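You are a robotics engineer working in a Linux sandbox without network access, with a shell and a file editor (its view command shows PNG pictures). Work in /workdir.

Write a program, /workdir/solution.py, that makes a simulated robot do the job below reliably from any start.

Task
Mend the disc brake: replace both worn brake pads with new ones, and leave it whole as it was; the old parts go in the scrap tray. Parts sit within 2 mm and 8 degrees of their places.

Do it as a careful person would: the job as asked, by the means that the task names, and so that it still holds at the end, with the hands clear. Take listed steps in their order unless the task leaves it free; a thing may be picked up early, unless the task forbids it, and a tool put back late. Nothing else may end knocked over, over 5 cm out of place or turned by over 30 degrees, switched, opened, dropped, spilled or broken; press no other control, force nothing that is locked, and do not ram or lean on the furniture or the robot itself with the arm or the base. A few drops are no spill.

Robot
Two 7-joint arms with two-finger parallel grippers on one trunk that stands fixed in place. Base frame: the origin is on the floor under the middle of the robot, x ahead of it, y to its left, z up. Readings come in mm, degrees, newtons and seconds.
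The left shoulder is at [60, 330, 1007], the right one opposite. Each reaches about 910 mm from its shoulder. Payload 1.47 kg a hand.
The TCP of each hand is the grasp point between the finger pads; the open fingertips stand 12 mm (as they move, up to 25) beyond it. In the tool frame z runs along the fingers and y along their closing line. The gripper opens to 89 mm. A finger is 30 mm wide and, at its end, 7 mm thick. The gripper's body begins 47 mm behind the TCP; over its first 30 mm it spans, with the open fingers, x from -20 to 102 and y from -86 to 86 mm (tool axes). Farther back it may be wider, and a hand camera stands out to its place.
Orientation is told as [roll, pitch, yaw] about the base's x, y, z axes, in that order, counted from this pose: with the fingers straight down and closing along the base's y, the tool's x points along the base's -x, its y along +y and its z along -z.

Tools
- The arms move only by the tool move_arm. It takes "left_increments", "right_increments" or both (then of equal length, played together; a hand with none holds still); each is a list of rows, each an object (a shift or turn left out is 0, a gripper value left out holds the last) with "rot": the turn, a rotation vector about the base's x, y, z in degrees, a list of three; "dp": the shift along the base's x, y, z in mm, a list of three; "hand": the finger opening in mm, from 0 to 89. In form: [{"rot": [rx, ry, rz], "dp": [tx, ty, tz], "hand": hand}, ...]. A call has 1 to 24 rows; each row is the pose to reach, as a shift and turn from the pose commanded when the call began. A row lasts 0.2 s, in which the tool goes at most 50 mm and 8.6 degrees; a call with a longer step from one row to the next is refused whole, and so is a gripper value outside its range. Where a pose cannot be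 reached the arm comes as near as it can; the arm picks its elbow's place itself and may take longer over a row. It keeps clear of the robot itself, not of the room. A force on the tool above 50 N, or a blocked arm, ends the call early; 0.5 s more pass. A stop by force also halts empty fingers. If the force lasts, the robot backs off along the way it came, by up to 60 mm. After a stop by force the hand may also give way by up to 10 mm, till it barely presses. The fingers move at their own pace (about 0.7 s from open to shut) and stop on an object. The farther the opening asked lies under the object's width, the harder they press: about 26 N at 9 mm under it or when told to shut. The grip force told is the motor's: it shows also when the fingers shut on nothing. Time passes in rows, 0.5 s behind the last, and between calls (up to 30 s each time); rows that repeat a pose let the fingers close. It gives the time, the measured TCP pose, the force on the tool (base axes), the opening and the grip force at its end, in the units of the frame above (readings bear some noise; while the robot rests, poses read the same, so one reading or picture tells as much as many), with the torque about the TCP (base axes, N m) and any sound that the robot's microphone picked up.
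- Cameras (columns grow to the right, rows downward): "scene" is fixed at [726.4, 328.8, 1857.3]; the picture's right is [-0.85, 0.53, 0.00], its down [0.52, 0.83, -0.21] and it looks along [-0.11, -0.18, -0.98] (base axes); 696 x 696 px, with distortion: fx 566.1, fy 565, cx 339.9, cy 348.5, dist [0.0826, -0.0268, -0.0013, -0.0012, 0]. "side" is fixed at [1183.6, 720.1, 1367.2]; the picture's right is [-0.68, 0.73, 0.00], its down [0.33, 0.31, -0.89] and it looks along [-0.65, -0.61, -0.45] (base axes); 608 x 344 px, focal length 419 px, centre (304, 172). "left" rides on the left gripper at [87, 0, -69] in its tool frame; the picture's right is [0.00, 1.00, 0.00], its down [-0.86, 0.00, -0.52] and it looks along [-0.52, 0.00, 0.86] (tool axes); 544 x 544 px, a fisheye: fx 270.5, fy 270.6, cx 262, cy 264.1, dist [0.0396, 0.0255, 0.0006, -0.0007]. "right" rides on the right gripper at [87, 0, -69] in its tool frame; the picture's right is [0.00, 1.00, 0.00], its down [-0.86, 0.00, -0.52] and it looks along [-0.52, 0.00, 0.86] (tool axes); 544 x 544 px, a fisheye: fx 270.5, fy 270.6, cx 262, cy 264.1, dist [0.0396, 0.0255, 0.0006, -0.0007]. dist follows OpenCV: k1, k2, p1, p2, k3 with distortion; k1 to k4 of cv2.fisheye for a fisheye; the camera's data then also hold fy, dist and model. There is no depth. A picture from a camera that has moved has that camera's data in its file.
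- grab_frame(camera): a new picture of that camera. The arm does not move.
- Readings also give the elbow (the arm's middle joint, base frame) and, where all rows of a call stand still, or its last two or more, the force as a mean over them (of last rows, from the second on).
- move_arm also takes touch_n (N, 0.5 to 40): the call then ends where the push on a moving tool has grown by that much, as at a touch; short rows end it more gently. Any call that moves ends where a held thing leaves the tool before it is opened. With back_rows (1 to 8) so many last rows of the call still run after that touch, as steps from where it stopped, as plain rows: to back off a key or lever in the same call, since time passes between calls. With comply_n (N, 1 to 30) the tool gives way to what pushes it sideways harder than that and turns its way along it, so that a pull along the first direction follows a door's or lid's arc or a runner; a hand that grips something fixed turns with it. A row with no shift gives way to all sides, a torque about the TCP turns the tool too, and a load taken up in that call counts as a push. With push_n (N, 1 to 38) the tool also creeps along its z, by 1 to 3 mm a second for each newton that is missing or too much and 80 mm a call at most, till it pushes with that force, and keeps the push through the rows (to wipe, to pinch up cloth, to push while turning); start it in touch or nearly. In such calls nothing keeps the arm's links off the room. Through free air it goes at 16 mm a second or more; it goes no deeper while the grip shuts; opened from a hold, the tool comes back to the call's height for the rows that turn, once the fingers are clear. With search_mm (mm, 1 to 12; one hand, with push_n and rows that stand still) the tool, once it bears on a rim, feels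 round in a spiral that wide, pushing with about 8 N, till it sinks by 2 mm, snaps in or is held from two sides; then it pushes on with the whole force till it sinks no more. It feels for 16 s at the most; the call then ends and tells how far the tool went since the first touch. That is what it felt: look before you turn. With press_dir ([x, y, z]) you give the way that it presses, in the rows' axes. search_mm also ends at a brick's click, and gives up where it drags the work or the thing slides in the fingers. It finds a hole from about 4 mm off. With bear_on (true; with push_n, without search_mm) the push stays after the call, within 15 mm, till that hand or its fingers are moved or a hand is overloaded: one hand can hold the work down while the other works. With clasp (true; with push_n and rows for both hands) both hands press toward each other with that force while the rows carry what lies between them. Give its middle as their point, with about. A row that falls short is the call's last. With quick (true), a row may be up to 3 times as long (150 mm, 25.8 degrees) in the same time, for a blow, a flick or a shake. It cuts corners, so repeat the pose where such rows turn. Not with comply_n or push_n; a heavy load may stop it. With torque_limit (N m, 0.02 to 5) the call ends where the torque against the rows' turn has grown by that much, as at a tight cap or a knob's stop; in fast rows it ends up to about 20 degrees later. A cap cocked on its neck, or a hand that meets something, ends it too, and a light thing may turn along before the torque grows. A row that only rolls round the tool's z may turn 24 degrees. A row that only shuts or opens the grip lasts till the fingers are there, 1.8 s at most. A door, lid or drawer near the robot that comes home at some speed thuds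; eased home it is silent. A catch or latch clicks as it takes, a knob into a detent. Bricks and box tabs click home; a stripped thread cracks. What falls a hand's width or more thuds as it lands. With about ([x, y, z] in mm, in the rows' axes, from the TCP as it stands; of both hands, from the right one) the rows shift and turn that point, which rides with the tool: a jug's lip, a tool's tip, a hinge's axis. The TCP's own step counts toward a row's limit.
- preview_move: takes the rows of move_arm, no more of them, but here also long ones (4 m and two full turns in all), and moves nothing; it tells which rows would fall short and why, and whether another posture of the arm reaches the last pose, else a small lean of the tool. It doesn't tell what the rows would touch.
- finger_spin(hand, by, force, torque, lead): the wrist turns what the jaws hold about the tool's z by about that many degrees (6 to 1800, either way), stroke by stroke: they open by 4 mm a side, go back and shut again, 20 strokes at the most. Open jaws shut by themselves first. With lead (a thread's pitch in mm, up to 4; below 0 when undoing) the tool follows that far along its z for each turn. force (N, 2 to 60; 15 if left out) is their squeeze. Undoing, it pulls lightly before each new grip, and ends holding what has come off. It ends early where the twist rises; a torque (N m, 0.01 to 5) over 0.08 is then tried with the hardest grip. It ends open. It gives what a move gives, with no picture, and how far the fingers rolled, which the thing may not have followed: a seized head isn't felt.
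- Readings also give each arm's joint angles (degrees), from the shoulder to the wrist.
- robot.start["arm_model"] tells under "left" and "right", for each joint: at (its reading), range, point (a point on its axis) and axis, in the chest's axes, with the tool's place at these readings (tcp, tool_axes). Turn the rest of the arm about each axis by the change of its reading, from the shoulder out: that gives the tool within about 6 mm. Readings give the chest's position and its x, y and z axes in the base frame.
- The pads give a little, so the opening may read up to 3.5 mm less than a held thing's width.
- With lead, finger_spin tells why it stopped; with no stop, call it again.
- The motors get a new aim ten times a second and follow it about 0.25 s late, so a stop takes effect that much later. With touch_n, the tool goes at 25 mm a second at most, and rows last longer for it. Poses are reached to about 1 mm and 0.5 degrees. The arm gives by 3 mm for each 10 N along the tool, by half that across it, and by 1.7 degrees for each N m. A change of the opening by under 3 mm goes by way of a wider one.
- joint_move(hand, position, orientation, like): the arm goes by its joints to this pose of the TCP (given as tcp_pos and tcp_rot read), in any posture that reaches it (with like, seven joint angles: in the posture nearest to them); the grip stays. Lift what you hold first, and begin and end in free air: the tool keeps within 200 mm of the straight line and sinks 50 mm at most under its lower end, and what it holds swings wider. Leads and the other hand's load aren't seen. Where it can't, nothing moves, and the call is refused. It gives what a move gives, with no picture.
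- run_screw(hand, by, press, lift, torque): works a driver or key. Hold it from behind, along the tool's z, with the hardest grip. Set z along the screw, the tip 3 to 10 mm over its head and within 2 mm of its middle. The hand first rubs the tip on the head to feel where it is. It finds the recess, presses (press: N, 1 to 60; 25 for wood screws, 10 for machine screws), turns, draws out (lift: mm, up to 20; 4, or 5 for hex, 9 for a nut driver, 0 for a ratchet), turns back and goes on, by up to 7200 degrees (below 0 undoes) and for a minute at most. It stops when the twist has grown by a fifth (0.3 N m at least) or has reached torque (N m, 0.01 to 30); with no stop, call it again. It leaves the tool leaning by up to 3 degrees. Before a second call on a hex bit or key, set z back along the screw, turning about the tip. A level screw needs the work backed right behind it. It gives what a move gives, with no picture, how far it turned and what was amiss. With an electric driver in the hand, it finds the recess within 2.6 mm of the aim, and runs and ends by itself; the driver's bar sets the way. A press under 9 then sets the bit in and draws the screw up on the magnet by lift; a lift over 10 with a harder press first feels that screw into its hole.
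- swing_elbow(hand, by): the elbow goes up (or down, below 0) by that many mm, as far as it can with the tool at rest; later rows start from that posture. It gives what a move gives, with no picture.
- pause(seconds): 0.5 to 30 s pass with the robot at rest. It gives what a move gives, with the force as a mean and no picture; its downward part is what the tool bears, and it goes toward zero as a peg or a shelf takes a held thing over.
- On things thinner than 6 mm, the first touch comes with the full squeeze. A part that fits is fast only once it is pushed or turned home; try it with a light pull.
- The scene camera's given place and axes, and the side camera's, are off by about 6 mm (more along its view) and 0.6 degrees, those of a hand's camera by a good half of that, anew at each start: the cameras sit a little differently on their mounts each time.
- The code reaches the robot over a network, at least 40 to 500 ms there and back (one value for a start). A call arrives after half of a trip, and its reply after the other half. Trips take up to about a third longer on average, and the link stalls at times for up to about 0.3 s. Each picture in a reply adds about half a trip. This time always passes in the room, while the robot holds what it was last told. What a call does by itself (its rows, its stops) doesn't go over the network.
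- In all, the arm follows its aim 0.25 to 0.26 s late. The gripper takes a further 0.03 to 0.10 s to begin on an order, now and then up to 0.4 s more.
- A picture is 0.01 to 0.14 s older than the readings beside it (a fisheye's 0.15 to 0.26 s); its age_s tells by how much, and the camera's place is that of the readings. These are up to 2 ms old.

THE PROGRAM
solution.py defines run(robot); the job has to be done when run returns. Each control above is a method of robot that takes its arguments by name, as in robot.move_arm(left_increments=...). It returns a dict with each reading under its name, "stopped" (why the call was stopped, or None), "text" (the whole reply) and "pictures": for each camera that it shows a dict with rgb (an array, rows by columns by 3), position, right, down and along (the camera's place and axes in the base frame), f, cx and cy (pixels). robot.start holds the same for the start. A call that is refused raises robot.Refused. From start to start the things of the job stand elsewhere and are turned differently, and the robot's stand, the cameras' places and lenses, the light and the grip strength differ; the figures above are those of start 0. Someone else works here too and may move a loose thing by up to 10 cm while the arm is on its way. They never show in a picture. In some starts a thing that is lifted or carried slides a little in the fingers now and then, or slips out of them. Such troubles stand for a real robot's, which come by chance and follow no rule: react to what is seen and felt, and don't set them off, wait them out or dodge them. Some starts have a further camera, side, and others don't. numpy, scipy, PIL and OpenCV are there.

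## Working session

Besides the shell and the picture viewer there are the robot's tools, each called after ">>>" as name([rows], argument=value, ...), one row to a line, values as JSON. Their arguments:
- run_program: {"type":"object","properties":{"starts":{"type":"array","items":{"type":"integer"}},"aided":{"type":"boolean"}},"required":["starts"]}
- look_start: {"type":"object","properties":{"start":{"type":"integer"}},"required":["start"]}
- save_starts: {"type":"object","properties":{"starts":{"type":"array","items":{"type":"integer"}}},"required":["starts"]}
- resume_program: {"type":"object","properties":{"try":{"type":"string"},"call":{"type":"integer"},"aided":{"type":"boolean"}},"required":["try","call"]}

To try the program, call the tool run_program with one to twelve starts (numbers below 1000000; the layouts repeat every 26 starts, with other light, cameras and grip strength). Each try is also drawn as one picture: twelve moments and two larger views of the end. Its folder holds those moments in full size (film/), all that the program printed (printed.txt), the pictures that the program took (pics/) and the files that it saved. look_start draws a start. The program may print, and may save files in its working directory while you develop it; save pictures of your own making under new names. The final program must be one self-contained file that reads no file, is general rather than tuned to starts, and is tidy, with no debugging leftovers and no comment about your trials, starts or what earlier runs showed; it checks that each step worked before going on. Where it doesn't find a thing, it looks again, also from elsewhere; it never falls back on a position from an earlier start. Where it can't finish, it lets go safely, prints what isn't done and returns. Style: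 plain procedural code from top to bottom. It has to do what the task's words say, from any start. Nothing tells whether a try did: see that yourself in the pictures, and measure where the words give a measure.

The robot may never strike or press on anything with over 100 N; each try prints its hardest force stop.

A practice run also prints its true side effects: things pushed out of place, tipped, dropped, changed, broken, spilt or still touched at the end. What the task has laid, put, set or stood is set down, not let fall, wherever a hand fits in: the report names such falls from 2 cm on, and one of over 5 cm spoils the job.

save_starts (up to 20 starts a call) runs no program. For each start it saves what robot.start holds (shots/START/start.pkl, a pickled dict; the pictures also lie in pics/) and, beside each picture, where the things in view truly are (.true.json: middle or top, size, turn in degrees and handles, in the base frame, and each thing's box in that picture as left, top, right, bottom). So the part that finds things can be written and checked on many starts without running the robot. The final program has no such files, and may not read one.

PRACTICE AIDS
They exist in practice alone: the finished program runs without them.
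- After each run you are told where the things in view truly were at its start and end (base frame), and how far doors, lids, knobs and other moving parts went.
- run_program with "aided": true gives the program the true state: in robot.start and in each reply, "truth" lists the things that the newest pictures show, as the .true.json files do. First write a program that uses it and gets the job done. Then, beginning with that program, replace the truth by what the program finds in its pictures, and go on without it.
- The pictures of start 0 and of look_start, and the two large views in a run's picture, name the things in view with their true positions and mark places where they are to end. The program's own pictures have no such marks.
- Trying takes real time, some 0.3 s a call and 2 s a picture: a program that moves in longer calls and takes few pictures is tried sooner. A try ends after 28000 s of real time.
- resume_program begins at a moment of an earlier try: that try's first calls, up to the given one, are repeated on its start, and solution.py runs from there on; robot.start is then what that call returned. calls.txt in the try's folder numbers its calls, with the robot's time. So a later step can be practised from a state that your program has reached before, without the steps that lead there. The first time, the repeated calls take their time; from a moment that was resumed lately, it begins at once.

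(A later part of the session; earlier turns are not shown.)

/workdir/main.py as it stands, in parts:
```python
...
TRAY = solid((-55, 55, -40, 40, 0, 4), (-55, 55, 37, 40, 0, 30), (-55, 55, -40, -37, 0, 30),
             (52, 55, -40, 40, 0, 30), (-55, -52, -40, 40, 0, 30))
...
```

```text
...................................................................................................
...................................................................................................
...................................................................................................
...................................................................................................
...................................................................................................
...................................................................................................
...................................................................................................

start 82: the program ran to its end; ended at 608 s after 356 calls; force stops 0; side effects: none; picture: runs/026_start82/film.png
truly, at the start (base frame, mm): pad spacer middle [573.0, -431.0, 920.0], turned 135.0 degrees; new brake pad middle [678.0, -405.0, 827.0], turned 32.0 degrees; new brake pad middle [615.0, -253.0, 826.0], turned -80.0 degrees; pad pin middle [577.0, -427.0, 915.0], turned 135.0 degrees; worn brake pad middle [566.0, -438.0, 911.0], turned 135.0 degrees; worn brake pad middle [580.0, -425.0, 911.0], turned -45.0 degrees; scrap top [435.0, -392.0, 824.0], turned 136.0 degrees; spray bottle trigger middle [283.0, -468.0, 1000.0], turned to -0.0 degrees (shut 0.0, open 20.0); spray bottle middle [311.0, -481.0, 932.0], turned -25.0 degrees; scrap tray middle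 [435.0, -392.0, 835.0], turned 136.0 degrees; parts brush middle [247.0, -615.0, 837.0], turned 145.0 degrees
truly, at the end (base frame, mm): pad spacer middle [573.0, -431.0, 920.0], turned 135.0 degrees; new brake pad middle [579.0, -425.0, 911.0], turned -45.0 degrees; new brake pad middle [566.0, -438.0, 911.0], turned 135.0 degrees; pad pin middle [577.0, -427.0, 915.0], turned 135.0 degrees; worn brake pad middle [447.0, -418.0, 830.0], turned 174.0 degrees; worn brake pad middle [418.0, -376.0, 830.0], turned 46.0 degrees; scrap top [435.0, -393.0, 824.0], turned 136.0 degrees; spray bottle trigger middle [283.0, -468.0, 1000.0], turned to -0.0 degrees (shut 0.0, open 20.0); spray bottle middle [311.0, -481.0, 932.0], turned -25.0 degrees; scrap tray middle [435.0, -393.0, 835.0], turned 136.0 degrees; parts brush middle [247.0, -615.0, 837.0], turned 145.0 degrees
truly, parts that move: spray bottle trigger turns from 0 (shut) to 20 (open) degrees: -0 at the start, -0 to -0 on the way, -0 at the end; sliding jaw slides from 0 (shut) to 125 (open) mm: 0 at the start, 0 to 0 on the way, 0 at the end
 -0.08 117.85] err [-18.07  -0.08   0.  ] F [-1.1 -0.1  0.2] w 10.8 28.1 3.5 T
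 598.0    slide [-33.21  -0.22 118.65] err [-5.87 -0.22  0.8 ] F [-8.5  3.1 -1.3] w 10.8 27.7 13.2  heard: snap
 604.5   stands out pin 0.0
The brake has its new pads, and the worn ones are in the scrap tray.
END  607.5
...................................................................................................
...................................................................................................
...................................................................................................
...................................................................................................
...................................................................................................
...................................................................................................
...................................................................................................
...................................................................................................
...................................................................................................
...................................................................................................
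...................................................................................................
...................................................................................................
...................................................................................................
...................................................................................................
...................................................................................................
...................................................................................................
...................................................................................................
...................................................................................................
...................................................................................................
...................................................................................................
...................................................................................................
...................................................................................................

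start 83: the program ran to its end; ended at 5827 s after 2951 calls; force stops 0; side effects: none; picture: runs/026_start83/film.png
truly, at the start (base frame, mm): pad spacer middle [660.0, -50.0, 920.0], turned 180.0 degrees; new brake pad middle [605.0, 34.0, 827.0], turned 5.0 degrees; new brake pad middle [573.0, -70.0, 835.0], turned 155.0 degrees; pad pin middle [660.0, -45.0, 915.0], turned 180.0 degrees; worn brake pad middle [660.0, -60.0, 911.0], turned 180.0 degrees; worn brake pad middle [660.0, -41.0, 911.0], turned 0.0 degrees; scrap top [703.0, 54.0, 824.0], turned -57.0 degrees; spray bottle trigger middle [481.0, -281.0, 1000.0], turned to -0.0 degrees (shut 0.0, open 20.0); spray bottle middle [510.0, -270.0, 932.0], turned 20.0 degrees; parts brush middle [560.0, -410.0, 837.0], turned -170.0 degrees
truly, at the end (base frame, mm): pad spacer middle [535.0, -56.0, 854.0], turned 0.0 degrees; new brake pad middle [686.0, -140.0, 827.0], turned -60.0 degrees; new brake pad middle [660.0, -59.0, 911.0], turned 180.0 degrees; pad pin middle [535.0, 71.0, 842.0], turned 178.0 degrees; worn brake pad middle [725.0, 40.0, 830.0], turned -101.0 degrees; worn brake pad middle [678.0, 68.0, 830.0], turned -62.0 degrees; scrap top [703.0, 54.0, 824.0], turned -57.0 degrees; spray bottle trigger middle [481.0, -281.0, 1000.0], turned to -0.0 degrees (shut 0.0, open 20.0); spray bottle middle [510.0, -270.0, 932.0], turned 20.0 degrees; parts brush middle [560.0, -410.0, 837.0], turned -170.0 degrees
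truly, parts that move: spray bottle trigger turns from 0 (shut) to 20 (open) degrees: -0 at the start, -0 to -0 on the way, -0 at the end; sliding jaw slides from 0 (shut) to 125 (open) mm: 0 at the start, 0 to 0 on the way, 0 at the end
.1 -0.2] lead [ 0.3 -0.2 -1.3] q0.92/0.92
5816.1    slide [101.11   6.08  28.76] err [-0.15  0.21  6.2 ] F [-0.7  0.5  0.7] w 34.0 28.1 2.5 T
5821.4 Setback: the second new pad could not be brought to the brake
Not done: second new pad to the brake, spacer to the brake, pin to the brake
END 5826.4
...................................................................................................
...................................................................................................
...................................................................................................
...................................................................................................
...................................................................................................
...................................................................................................
...................................................................................................
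...................................................................................................
...................................................................................................
...................................................................................................
...................................................................................................
...................................................................................................
...................................................................................................
...................................................................................................
...................................................................................................
...................................................................................................
...................................................................................................
...................................................................................................
...................................................................................................
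...................................................................................................
...................................................................................................
...................................................................................................

start 85: the program ran to its end; ended at 740 s after 394 calls; force stops 0; side effects: none; picture: runs/026_start85/film.png
truly, at the start (base frame, mm): pad spacer middle [550.0, 10.0, 920.0], turned -90.0 degrees; new brake pad middle [586.0, -124.0, 831.0], turned -176.0 degrees; new brake pad middle [447.0, 37.0, 827.0], turned 99.0 degrees; pad pin middle [544.0, 10.0, 915.0], turned -90.0 degrees; worn brake pad middle [560.0, 10.0, 911.0], turned -90.0 degrees; worn brake pad middle [540.0, 10.0, 911.0], turned 90.0 degrees; scrap top [435.0, 145.0, 824.0], turned -90.0 degrees; scrap tray middle [435.0, 145.0, 835.0], turned -90.0 degrees; leaflet middle [605.0, 382.0, 953.0], turned -98.0 degrees; spray bottle trigger middle [780.0, -169.0, 1000.0], turned to -0.0 degrees (shut 0.0, open 20.0)
truly, at the end (base frame, mm): pad spacer middle [550.0, 10.0, 920.0], turned -90.0 degrees; new brake pad middle [541.0, 10.0, 911.0], turned 90.0 degrees; new brake pad middle [559.0, 10.0, 911.0], turned -90.0 degrees; pad pin middle [545.0, 10.0, 915.0], turned -90.0 degrees; worn brake pad middle [434.0, 176.0, 830.0], turned 2.0 degrees; worn brake pad middle [443.0, 126.0, 830.0], turned -132.0 degrees; scrap top [435.0, 145.0, 824.0], turned -90.0 degrees; leaflet middle [605.0, 382.0, 953.0], turned -98.0 degrees
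truly, parts that move: spray bottle trigger turns from 0 (shut) to 20 (open) degrees: -0 at the start, -0 to -0 on the way, -0 at the end; sliding jaw slides from 0 (shut) to 125 (open) mm: 0 at the start, 0 to 0 on the way, 0 at the end
0.25 117.35] err [-5.26 -0.25 -0.2 ] F [ 0.1 -0.9  0.7] w 10.9 28.2 3.75 T
 726.2    slide [-33.48   0.06 117.55] err [-5.56  0.06  0.  ] F [-11.1  -5.7   3.1] w 10.9 28.3 14.3  heard: snap
 733.5   stands out pin -0.5
The brake has its new pads, and the worn ones are in the scrap tray.
END  739.6
...................................................................................................
...................................................................................................
...................................................................................................
...................................................................................................
...................................................................................................
...................................................................................................
...................................................................................................
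...................................................................................................
...................................................................................................
...................................................................................................
...................................................................................................
...................................................................................................
...................................................................................................
...................................................................................................
...................................................................................................
...................................................................................................
...................................................................................................
...................................................................................................
...................................................................................................
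...................................................................................................
...................................................................................................
...................................................................................................

start 87: the program ran to its end; ended at 532 s after 301 calls; force stops 0; side effects: none; picture: runs/026_start87/film.png
truly, at the start (base frame, mm): pad spacer middle [650.0, 10.0, 920.0], turned -90.0 degrees; new brake pad middle [487.0, -136.0, 833.0], turned -131.0 degrees; new brake pad middle [543.0, 4.0, 827.0], turned -90.0 degrees; pad pin middle [644.0, 10.0, 915.0], turned -90.0 degrees; worn brake pad middle [660.0, 10.0, 911.0], turned -90.0 degrees; worn brake pad middle [640.0, 10.0, 911.0], turned 90.0 degrees; scrap top [535.0, 145.0, 824.0], turned -90.0 degrees; scrap tray middle [535.0, 145.0, 835.0], turned -90.0 degrees
truly, at the end (base frame, mm): pad spacer middle [650.0, 10.0, 920.0], turned -90.0 degrees; new brake pad middle [659.0, 10.0, 911.0], turned -90.0 degrees; new brake pad middle [641.0, 10.0, 911.0], turned 90.0 degrees; pad pin middle [644.0, 10.0, 915.0], turned -90.0 degrees; worn brake pad middle [535.0, 176.0, 827.0], turned 180.0 degrees; worn brake pad middle [542.0, 126.0, 830.0], turned -134.0 degrees; scrap top [536.0, 145.0, 824.0], turned -90.0 degrees
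truly, parts that move: spray bottle trigger turns from 0 (shut) to 20 (open) degrees: -0 at the start, -0 to -0 on the way, -0 at the end; sliding jaw slides from 0 (shut) to 125 (open) mm: 0 at the start, 0 to 0 on the way, 0 at the end
09 118.33] err [-21.89  -0.09   0.1 ] F [ 1.6  1.1 -0.2] w 10.9 28.0 3.5 T
 519.9    slide [-32.89   0.35 117.73] err [-5.29  0.35 -0.5 ] F [-10.2  -3.6   4.3] w 10.9 27.9 13.2  heard: snap
 526.9   stands out pin -0.5
The brake has its new pads, and the worn ones are in the scrap tray.
END  532.3
...................................................................................................
...................................................................................................
...................................................................................................
...................................................................................................
...................................................................................................
...................................................................................................
...................................................................................................
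...................................................................................................
...................................................................................................
...................................................................................................
...................................................................................................
...................................................................................................
...................................................................................................
...................................................................................................
...................................................................................................
...................................................................................................
...................................................................................................
...................................................................................................
...................................................................................................
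...................................................................................................
...................................................................................................
...................................................................................................

start 88: the program ran to its end; ended at 738 s after 365 calls; force stops 0; side effects: none; picture: runs/026_start88/film.png
truly, at the start (base frame, mm): pad spacer middle [537.0, -99.0, 920.0], turned -135.0 degrees; new brake pad middle [470.0, -137.0, 835.0], turned 56.0 degrees; new brake pad middle [473.0, -9.0, 827.0], turned 129.0 degrees; pad pin middle [533.0, -95.0, 915.0], turned -135.0 degrees; worn brake pad middle [544.0, -106.0, 911.0], turned -135.0 degrees; worn brake pad middle [531.0, -92.0, 911.0], turned 45.0 degrees; scrap top [552.0, 78.0, 824.0], turned -135.0 degrees; spray bottle trigger middle [574.0, -388.0, 1000.0], turned to -0.0 degrees (shut 0.0, open 20.0); spray bottle middle [587.0, -361.0, 932.0], turned 65.0 degrees; scrap tray middle [552.0, 78.0, 835.0], turned -135.0 degrees; parts brush middle [721.0, -424.0, 837.0], turned -125.0 degrees
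truly, at the end (base frame, mm): pad spacer middle [538.0, -99.0, 920.0], turned -135.0 degrees; new brake pad middle [544.0, -105.0, 911.0], turned -135.0 degrees; new brake pad middle [531.0, -92.0, 911.0], turned 45.0 degrees; pad pin middle [534.0, -95.0, 915.0], turned -135.0 degrees; worn brake pad middle [573.0, 101.0, 830.0], turned -45.0 degrees; worn brake pad middle [542.0, 60.0, 830.0], turned -179.0 degrees; scrap top [552.0, 79.0, 824.0], turned -135.0 degrees; spray bottle trigger middle [574.0, -388.0, 1000.0], turned to -0.0 degrees (shut 0.0, open 20.0); spray bottle middle [587.0, -361.0, 932.0], turned 65.0 degrees
truly, parts that move: spray bottle trigger turns from 0 (shut) to 20 (open) degrees: -0 at the start, -0 to -0 on the way, -0 at the end; sliding jaw slides from 0 (shut) to 125 (open) mm: 0 at the start, 0 to 0 on the way, 0 at the end
 -0.02 118.06] err [-17.    -0.02  -0.3 ] F [-1.3  0.2 -1.1] w 11.2 28.0 3.5 T
 722.5    slide [-33.47   0.21 118.36] err [-5.65  0.21  0.  ] F [-7.6 -2.6  1. ] w 11.2 27.4 13.2  heard: snap
 730.1   stands out pin 0.0
The brake has its new pads, and the worn ones are in the scrap tray.
END  737.4
...................................................................................................
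...................................................................................................
...................................................................................................
...................................................................................................
...................................................................................................
...................................................................................................
...................................................................................................
...................................................................................................
...................................................................................................
...................................................................................................
...................................................................................................
...................................................................................................
...................................................................................................
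...................................................................................................
...................................................................................................
...................................................................................................
...................................................................................................
...................................................................................................
...................................................................................................
...................................................................................................
...................................................................................................
...................................................................................................

start 96: the program ran to its end; ended at 594 s after 332 calls; force stops 0; side effects: none; picture: runs/026_start96/film.png
truly, at the start (base frame, mm): pad spacer middle [600.0, 60.0, 920.0], turned -90.0 degrees; new brake pad middle [607.0, -3.0, 849.0], turned -64.0 degrees; new brake pad middle [455.0, -130.0, 830.0], turned 123.0 degrees; pad pin middle [594.0, 60.0, 915.0], turned -90.0 degrees; worn brake pad middle [610.0, 60.0, 911.0], turned -90.0 degrees; worn brake pad middle [590.0, 60.0, 911.0], turned 90.0 degrees; scrap top [485.0, 195.0, 824.0], turned -90.0 degrees; scrap tray middle [485.0, 195.0, 835.0], turned -90.0 degrees
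truly, at the end (base frame, mm): pad spacer middle [599.0, 60.0, 920.0], turned -90.0 degrees; new brake pad middle [609.0, 60.0, 911.0], turned -90.0 degrees; new brake pad middle [591.0, 60.0, 911.0], turned 90.0 degrees; pad pin middle [594.0, 60.0, 915.0], turned -90.0 degrees; worn brake pad middle [485.0, 225.0, 827.0], turned -180.0 degrees; worn brake pad middle [483.0, 173.0, 830.0], turned -180.0 degrees; scrap top [485.0, 195.0, 824.0], turned -90.0 degrees
truly, parts that move: spray bottle trigger turns from 0 (shut) to 20 (open) degrees: -0 at the start, -0 to -0 on the way, -0 at the end; sliding jaw slides from 0 (shut) to 125 (open) mm: 0 at the start, 0 to 0 on the way, 0 at the end
-0.22 117.19] err [-16.39  -0.22   0.1 ] F [ 0.1 -1.4 -1.1] w 10.8 28.6 3.5 T
 581.6    slide [-33.29  -0.48 116.19] err [-4.69 -0.48 -0.9 ] F [-9.8  2.6  3.4] w 10.8 28.5 13.2  heard: snap
 588.5   stands out pin -0.5
The brake has its new pads, and the worn ones are in the scrap tray.
END  594.0
...................................................................................................
...................................................................................................
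...................................................................................................
...................................................................................................
...................................................................................................
...................................................................................................
...................................................................................................
...................................................................................................
...................................................................................................
...................................................................................................
...................................................................................................
...................................................................................................
...................................................................................................
...................................................................................................
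...................................................................................................
...................................................................................................
...................................................................................................
...................................................................................................
...................................................................................................
...................................................................................................
...................................................................................................
...................................................................................................

start 99: the program ran to its end; ended at 3618 s after 1904 calls; force stops 0; side effects: none; picture: runs/026_start99/film.png
truly, at the start (base frame, mm): pad spacer middle [660.0, -50.0, 920.0], turned 180.0 degrees; new brake pad middle [660.0, -166.0, 827.0], turned 21.0 degrees; new brake pad middle [597.0, -129.0, 827.0], turned -111.0 degrees; pad pin middle [660.0, -45.0, 915.0], turned 180.0 degrees; worn brake pad middle [660.0, -60.0, 911.0], turned 180.0 degrees; worn brake pad middle [660.0, -41.0, 911.0], turned 0.0 degrees; scrap top [674.0, 66.0, 824.0], turned -160.0 degrees; spray bottle trigger middle [481.0, -281.0, 1000.0], turned to -0.0 degrees (shut 0.0, open 20.0); spray bottle middle [510.0, -270.0, 932.0], turned 20.0 degrees
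truly, at the end (base frame, mm): pad spacer middle [660.0, -50.0, 920.0], turned 180.0 degrees; new brake pad middle [660.0, -41.0, 911.0], turned 0.0 degrees; new brake pad middle [660.0, -59.0, 911.0], turned -180.0 degrees; pad pin middle [662.0, -95.0, 824.0], turned -101.0 degrees; worn brake pad middle [690.0, 69.0, 830.0], turned 172.0 degrees; worn brake pad middle [646.0, 58.0, 830.0], turned -74.0 degrees; scrap top [674.0, 66.0, 824.0], turned -160.0 degrees; spray bottle trigger middle [481.0, -281.0, 1000.0], turned to -0.0 degrees (shut 0.0, open 20.0); spray bottle middle [510.0, -270.0, 932.0], turned 20.0 degrees; parts brush middle [560.0, -410.0, 837.0], turned -170.0 degrees
truly, parts that move: spray bottle trigger turns from 0 (shut) to 20 (open) degrees: -0 at the start, -0 to -0 on the way, -0 at the end; sliding jaw slides from 0 (shut) to 125 (open) mm: 0 at the start, 0 to 0 on the way, 0 at the end
 pin [42.79 -9.12  5.71] x[ 0.21  0.97 -0.1 ] z[0.02 0.1  0.99] q1.39 cpu9
3538.8 Setback: there is no way to move the pin
3586.0   locate pin [42.87 -9.2   4.7 ] x[ 0.21  0.97 -0.11] z[0.02 0.11 0.99] q1.03 cpu9
3586.0 Setback: there is no way to move the pin
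Not done: pin to the brake
END 3618.1
...................................................................................................
...................................................................................................
...................................................................................................
...................................................................................................
...................................................................................................
...................................................................................................
...................................................................................................
...................................................................................................
...................................................................................................
...................................................................................................
...................................................................................................
...................................................................................................
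...................................................................................................
...................................................................................................
...................................................................................................
...................................................................................................
...................................................................................................
...................................................................................................
...................................................................................................
...................................................................................................
...................................................................................................
...................................................................................................

start 101: the program ran to its end; ended at 656 s after 331 calls; force stops 0; side effects: none; picture: runs/026_start101/film.png
truly, at the start (base frame, mm): pad spacer middle [660.0, 50.0, 920.0], turned 180.0 degrees; new brake pad middle [584.0, 165.0, 833.0], turned -96.0 degrees; new brake pad middle [590.0, 119.0, 833.0], turned 144.0 degrees; pad pin middle [660.0, 56.0, 915.0], turned -180.0 degrees; worn brake pad middle [660.0, 40.0, 911.0], turned -180.0 degrees; worn brake pad middle [660.0, 60.0, 911.0], turned 0.0 degrees; scrap top [691.0, -29.0, 824.0], turned 177.0 degrees; spray bottle trigger middle [481.0, -180.0, 1000.0], turned to -0.0 degrees (shut 0.0, open 20.0); spray bottle middle [510.0, -170.0, 932.0], turned 20.0 degrees; parts brush middle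 [560.0, -310.0, 837.0], turned -170.0 degrees; scrap tray middle [691.0, -29.0, 835.0], turned 177.0 degrees
truly, at the end (base frame, mm): pad spacer middle [660.0, 50.0, 920.0], turned -180.0 degrees; new brake pad middle [660.0, 59.0, 911.0], turned 0.0 degrees; new brake pad middle [660.0, 41.0, 911.0], turned -180.0 degrees; pad pin middle [660.0, 56.0, 915.0], turned 180.0 degrees; worn brake pad middle [716.0, -37.0, 827.0], turned 41.0 degrees; worn brake pad middle [667.0, -21.0, 830.0], turned -123.0 degrees; scrap top [691.0, -29.0, 824.0], turned 177.0 degrees; spray bottle trigger middle [481.0, -180.0, 1000.0], turned to -0.0 degrees (shut 0.0, open 20.0); grip paste tin middle [540.0, -470.0, 833.0], turned -180.0 degrees
truly, parts that move: spray bottle trigger turns from 0 (shut) to 20 (open) degrees: -0 at the start, -0 to -0 on the way, -0 at the end; sliding jaw slides from 0 (shut) to 125 (open) mm: 0 at the start, 0 to 0 on the way, 0 at the end
  0.08 118.79] err [-22.75   0.08   0.5 ] F [-1.5 -1.  -0.2] w 10.8 28.4 3.5 T
 645.2    slide [-33.39  -0.05 118.69] err [-5.25 -0.05  0.4 ] F [-6.8 -2.3  0.5] w 10.8 27.9 13.2  heard: snap
 652.9   stands out pin 0.0
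The brake has its new pads, and the worn ones are in the scrap tray.
END  656.1
...................................................................................................
...................................................................................................
...................................................................................................
...................................................................................................
...................................................................................................
...................................................................................................
...................................................................................................
...................................................................................................
...................................................................................................
...................................................................................................
...................................................................................................
...................................................................................................
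...................................................................................................
...................................................................................................
...................................................................................................
...................................................................................................
...................................................................................................
...................................................................................................
...................................................................................................
...................................................................................................
...................................................................................................
...................................................................................................

start 103: the program ran to its end; ended at 561 s after 321 calls; force stops 0; side effects: none; picture: runs/026_start103/film.png
truly, at the start (base frame, mm): pad spacer middle [650.0, 10.0, 920.0], turned -90.0 degrees; new brake pad middle [648.0, -132.0, 843.0], turned -81.0 degrees; new brake pad middle [570.0, -160.0, 826.0], turned 149.0 degrees; pad pin middle [644.0, 10.0, 915.0], turned -90.0 degrees; worn brake pad middle [660.0, 10.0, 911.0], turned -90.0 degrees; worn brake pad middle [640.0, 10.0, 911.0], turned 90.0 degrees; scrap top [535.0, 145.0, 824.0], turned -90.0 degrees; scrap tray middle [535.0, 145.0, 835.0], turned -90.0 degrees
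truly, at the end (base frame, mm): pad spacer middle [650.0, 10.0, 920.0], turned -90.0 degrees; new brake pad middle [659.0, 10.0, 911.0], turned -90.0 degrees; new brake pad middle [641.0, 10.0, 911.0], turned 90.0 degrees; pad pin middle [644.0, 10.0, 915.0], turned -90.0 degrees; worn brake pad middle [534.0, 176.0, 827.0], turned -180.0 degrees; worn brake pad middle [540.0, 126.0, 830.0], turned -134.0 degrees; scrap top [535.0, 146.0, 824.0], turned -90.0 degrees
truly, parts that move: spray bottle trigger turns from 0 (shut) to 20 (open) degrees: -0 at the start, -0 to -0 on the way, -0 at the end; sliding jaw slides from 0 (shut) to 125 (open) mm: 0 at the start, 0 to 0 on the way, 0 at the end
-0.04 116.69] err [-21.16  -0.04  -0.4 ] F [ 1.8  0.4 -0.8] w 10.9 28.2 3.5 T
 548.7    slide [-33.12   0.21 116.99] err [-4.96  0.21 -0.1 ] F [-6.1 -2.5  0.5] w 10.9 27.7 13.2  heard: snap
 555.5   stands out pin -0.5
The brake has its new pads, and the worn ones are in the scrap tray.
END  561.0
...................................................................................................
...................................................................................................
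...................................................................................................
...................................................................................................
...................................................................................................
...................................................................................................
...................................................................................................
...................................................................................................
...................................................................................................
...................................................................................................
...................................................................................................
...................................................................................................
...................................................................................................
...................................................................................................
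...................................................................................................
...................................................................................................
...................................................................................................
...................................................................................................
...................................................................................................
...................................................................................................
...................................................................................................
...................................................................................................
```

```bash
cd /workdir; cat > summ.sh <<'E'
#!/bin/bash
for d in runs/$1_start*; do echo "== ${d#runs/} $(grep -c PLAN $d/printed.txt) plans, $(grep -c ' T$' $d/printed.txt) touches, $(grep -E '^END' $d/printed.txt) $(grep -o 'heard: snap' $d/printed.txt | head -1)"; grep -E "Setback|BUG|Not done|TRAY|REFUSED|Error" $d/printed.txt | cut -c1-200; done
E
chmod +x summ.sh; ./summ.sh 026
```

```text
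== 026_start101 10 plans, 19 touches, END  656.1 heard: snap
== 026_start103 11 plans, 10 touches, END  561.0 heard: snap
== 026_start78 13 plans, 19 touches, END  689.4 heard: snap
== 026_start79 13 plans, 22 touches, END  690.5 heard: snap
== 026_start80 15 plans, 15 touches, END  857.4 heard: snap
 304.1 Setback: the first new pad did not come away in the fingers
 323.3 Setback: there is no way to move the first new pad
 476.9 Setback: there is no way to move the first new pad
 558.4 Setback: the first new pad did not come away in the fingers
 612.6 Setback: the first new pad has slid in the fingers
 795.3 Setback: the pin did not come away in the fingers
== 026_start82 12 plans, 13 touches, END  607.5 heard: snap
== 026_start83 105 plans, 104 touches, END 5826.4 
 305.4 Setback: the pin has slid in the fingers
1853.9 Setback: the second new pad could not be brought to the brake
3157.8 Setback: the second new pad could not be brought to the brake
4501.0 Setback: the second new pad could not be brought to the brake
5821.4 Setback: the second new pad could not be brought to the brake
Not done: second new pad to the brake, spacer to the brake, pin to the brake
== 026_start85 13 plans, 14 touches, END  739.6 heard: snap
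 167.4 REFUSED [ 21.   3.   0. 131. -95.  16.  51.] [ 29.  -7.   0. 145. -88.  20. -70.] it found no way there; nothing moved
 410.8 Setback: the first new pad is no longer where it was
== 026_start87 10 plans, 11 touches, END  532.3 heard: snap
 291.3 REFUSED [33. 29.  0. 76. -9. 63. 37.] [ 54.  46.   0.  62. -30.  79. -74.] it found no way there; nothing moved
== 026_start88 12 plans, 17 touches, END  737.4 heard: snap
== 026_start96 11 plans, 15 touches, END  594.0 heard: snap
== 026_start99 64 plans, 53 touches, END 3618.1 
 210.7 Setback: the right arm was stopped on its way: stopped (right hand): the held thing left the tool; the commanded pose is now the measured one
 281.8 Setback: the first worn pad did not come away in the fingers
 363.0 Setback: the left arm was stopped on its way: stopped (left hand): the held thing left the tool; the commanded pose is now the measured one
 924.8 Setback: the pin did not come away in the fingers
1082.7 Setback: the pin did not go into its place
1224.4 Setback: the right arm was stopped on its way: stopped (right hand): the held thing left the tool; the commanded pose is now the measured one
1623.4 Setback: the right arm was stopped on its way: stopped (right hand): the held thing left the tool; the commanded pose is now the measured one
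1716.6 Setback: the right arm was stopped on its way: stopped (right hand): the held thing left the tool; the commanded pose is now the measured one
1905.3 Setback: the pin did not come away in the fingers
1943.4 Setback: the right arm was stopped on its way: stopped (right hand): the held thing left the tool; the commanded pose is now the measured one
1988.0 Setback: the pin could not be brought to the brake
2147.6 Setback: the pin did not come away in the fingers
2802.9 Setback: the pin did not come away in the fingers
3118.6 Setback: the right arm was stopped on its way: stopped (right hand): the held thing left the tool; the commanded pose is now the measured one
3148.9 Setback: the pin is no longer where it was
3213.5 Setback: the pin could not be brought to the brake
3300.6 Setback: the pin did not come away in the fingers
3451.4 Setback: the pin did not come away in the fingers
3493.0 Setback: the right arm was stopped on its way: stopped (right hand): the held thing left the tool; the commanded pose is now the measured one
3538.8 Setback: there is no way to move the pin
3586.0 Setback: there is no way to move the pin
Not done: pin to the brake
```

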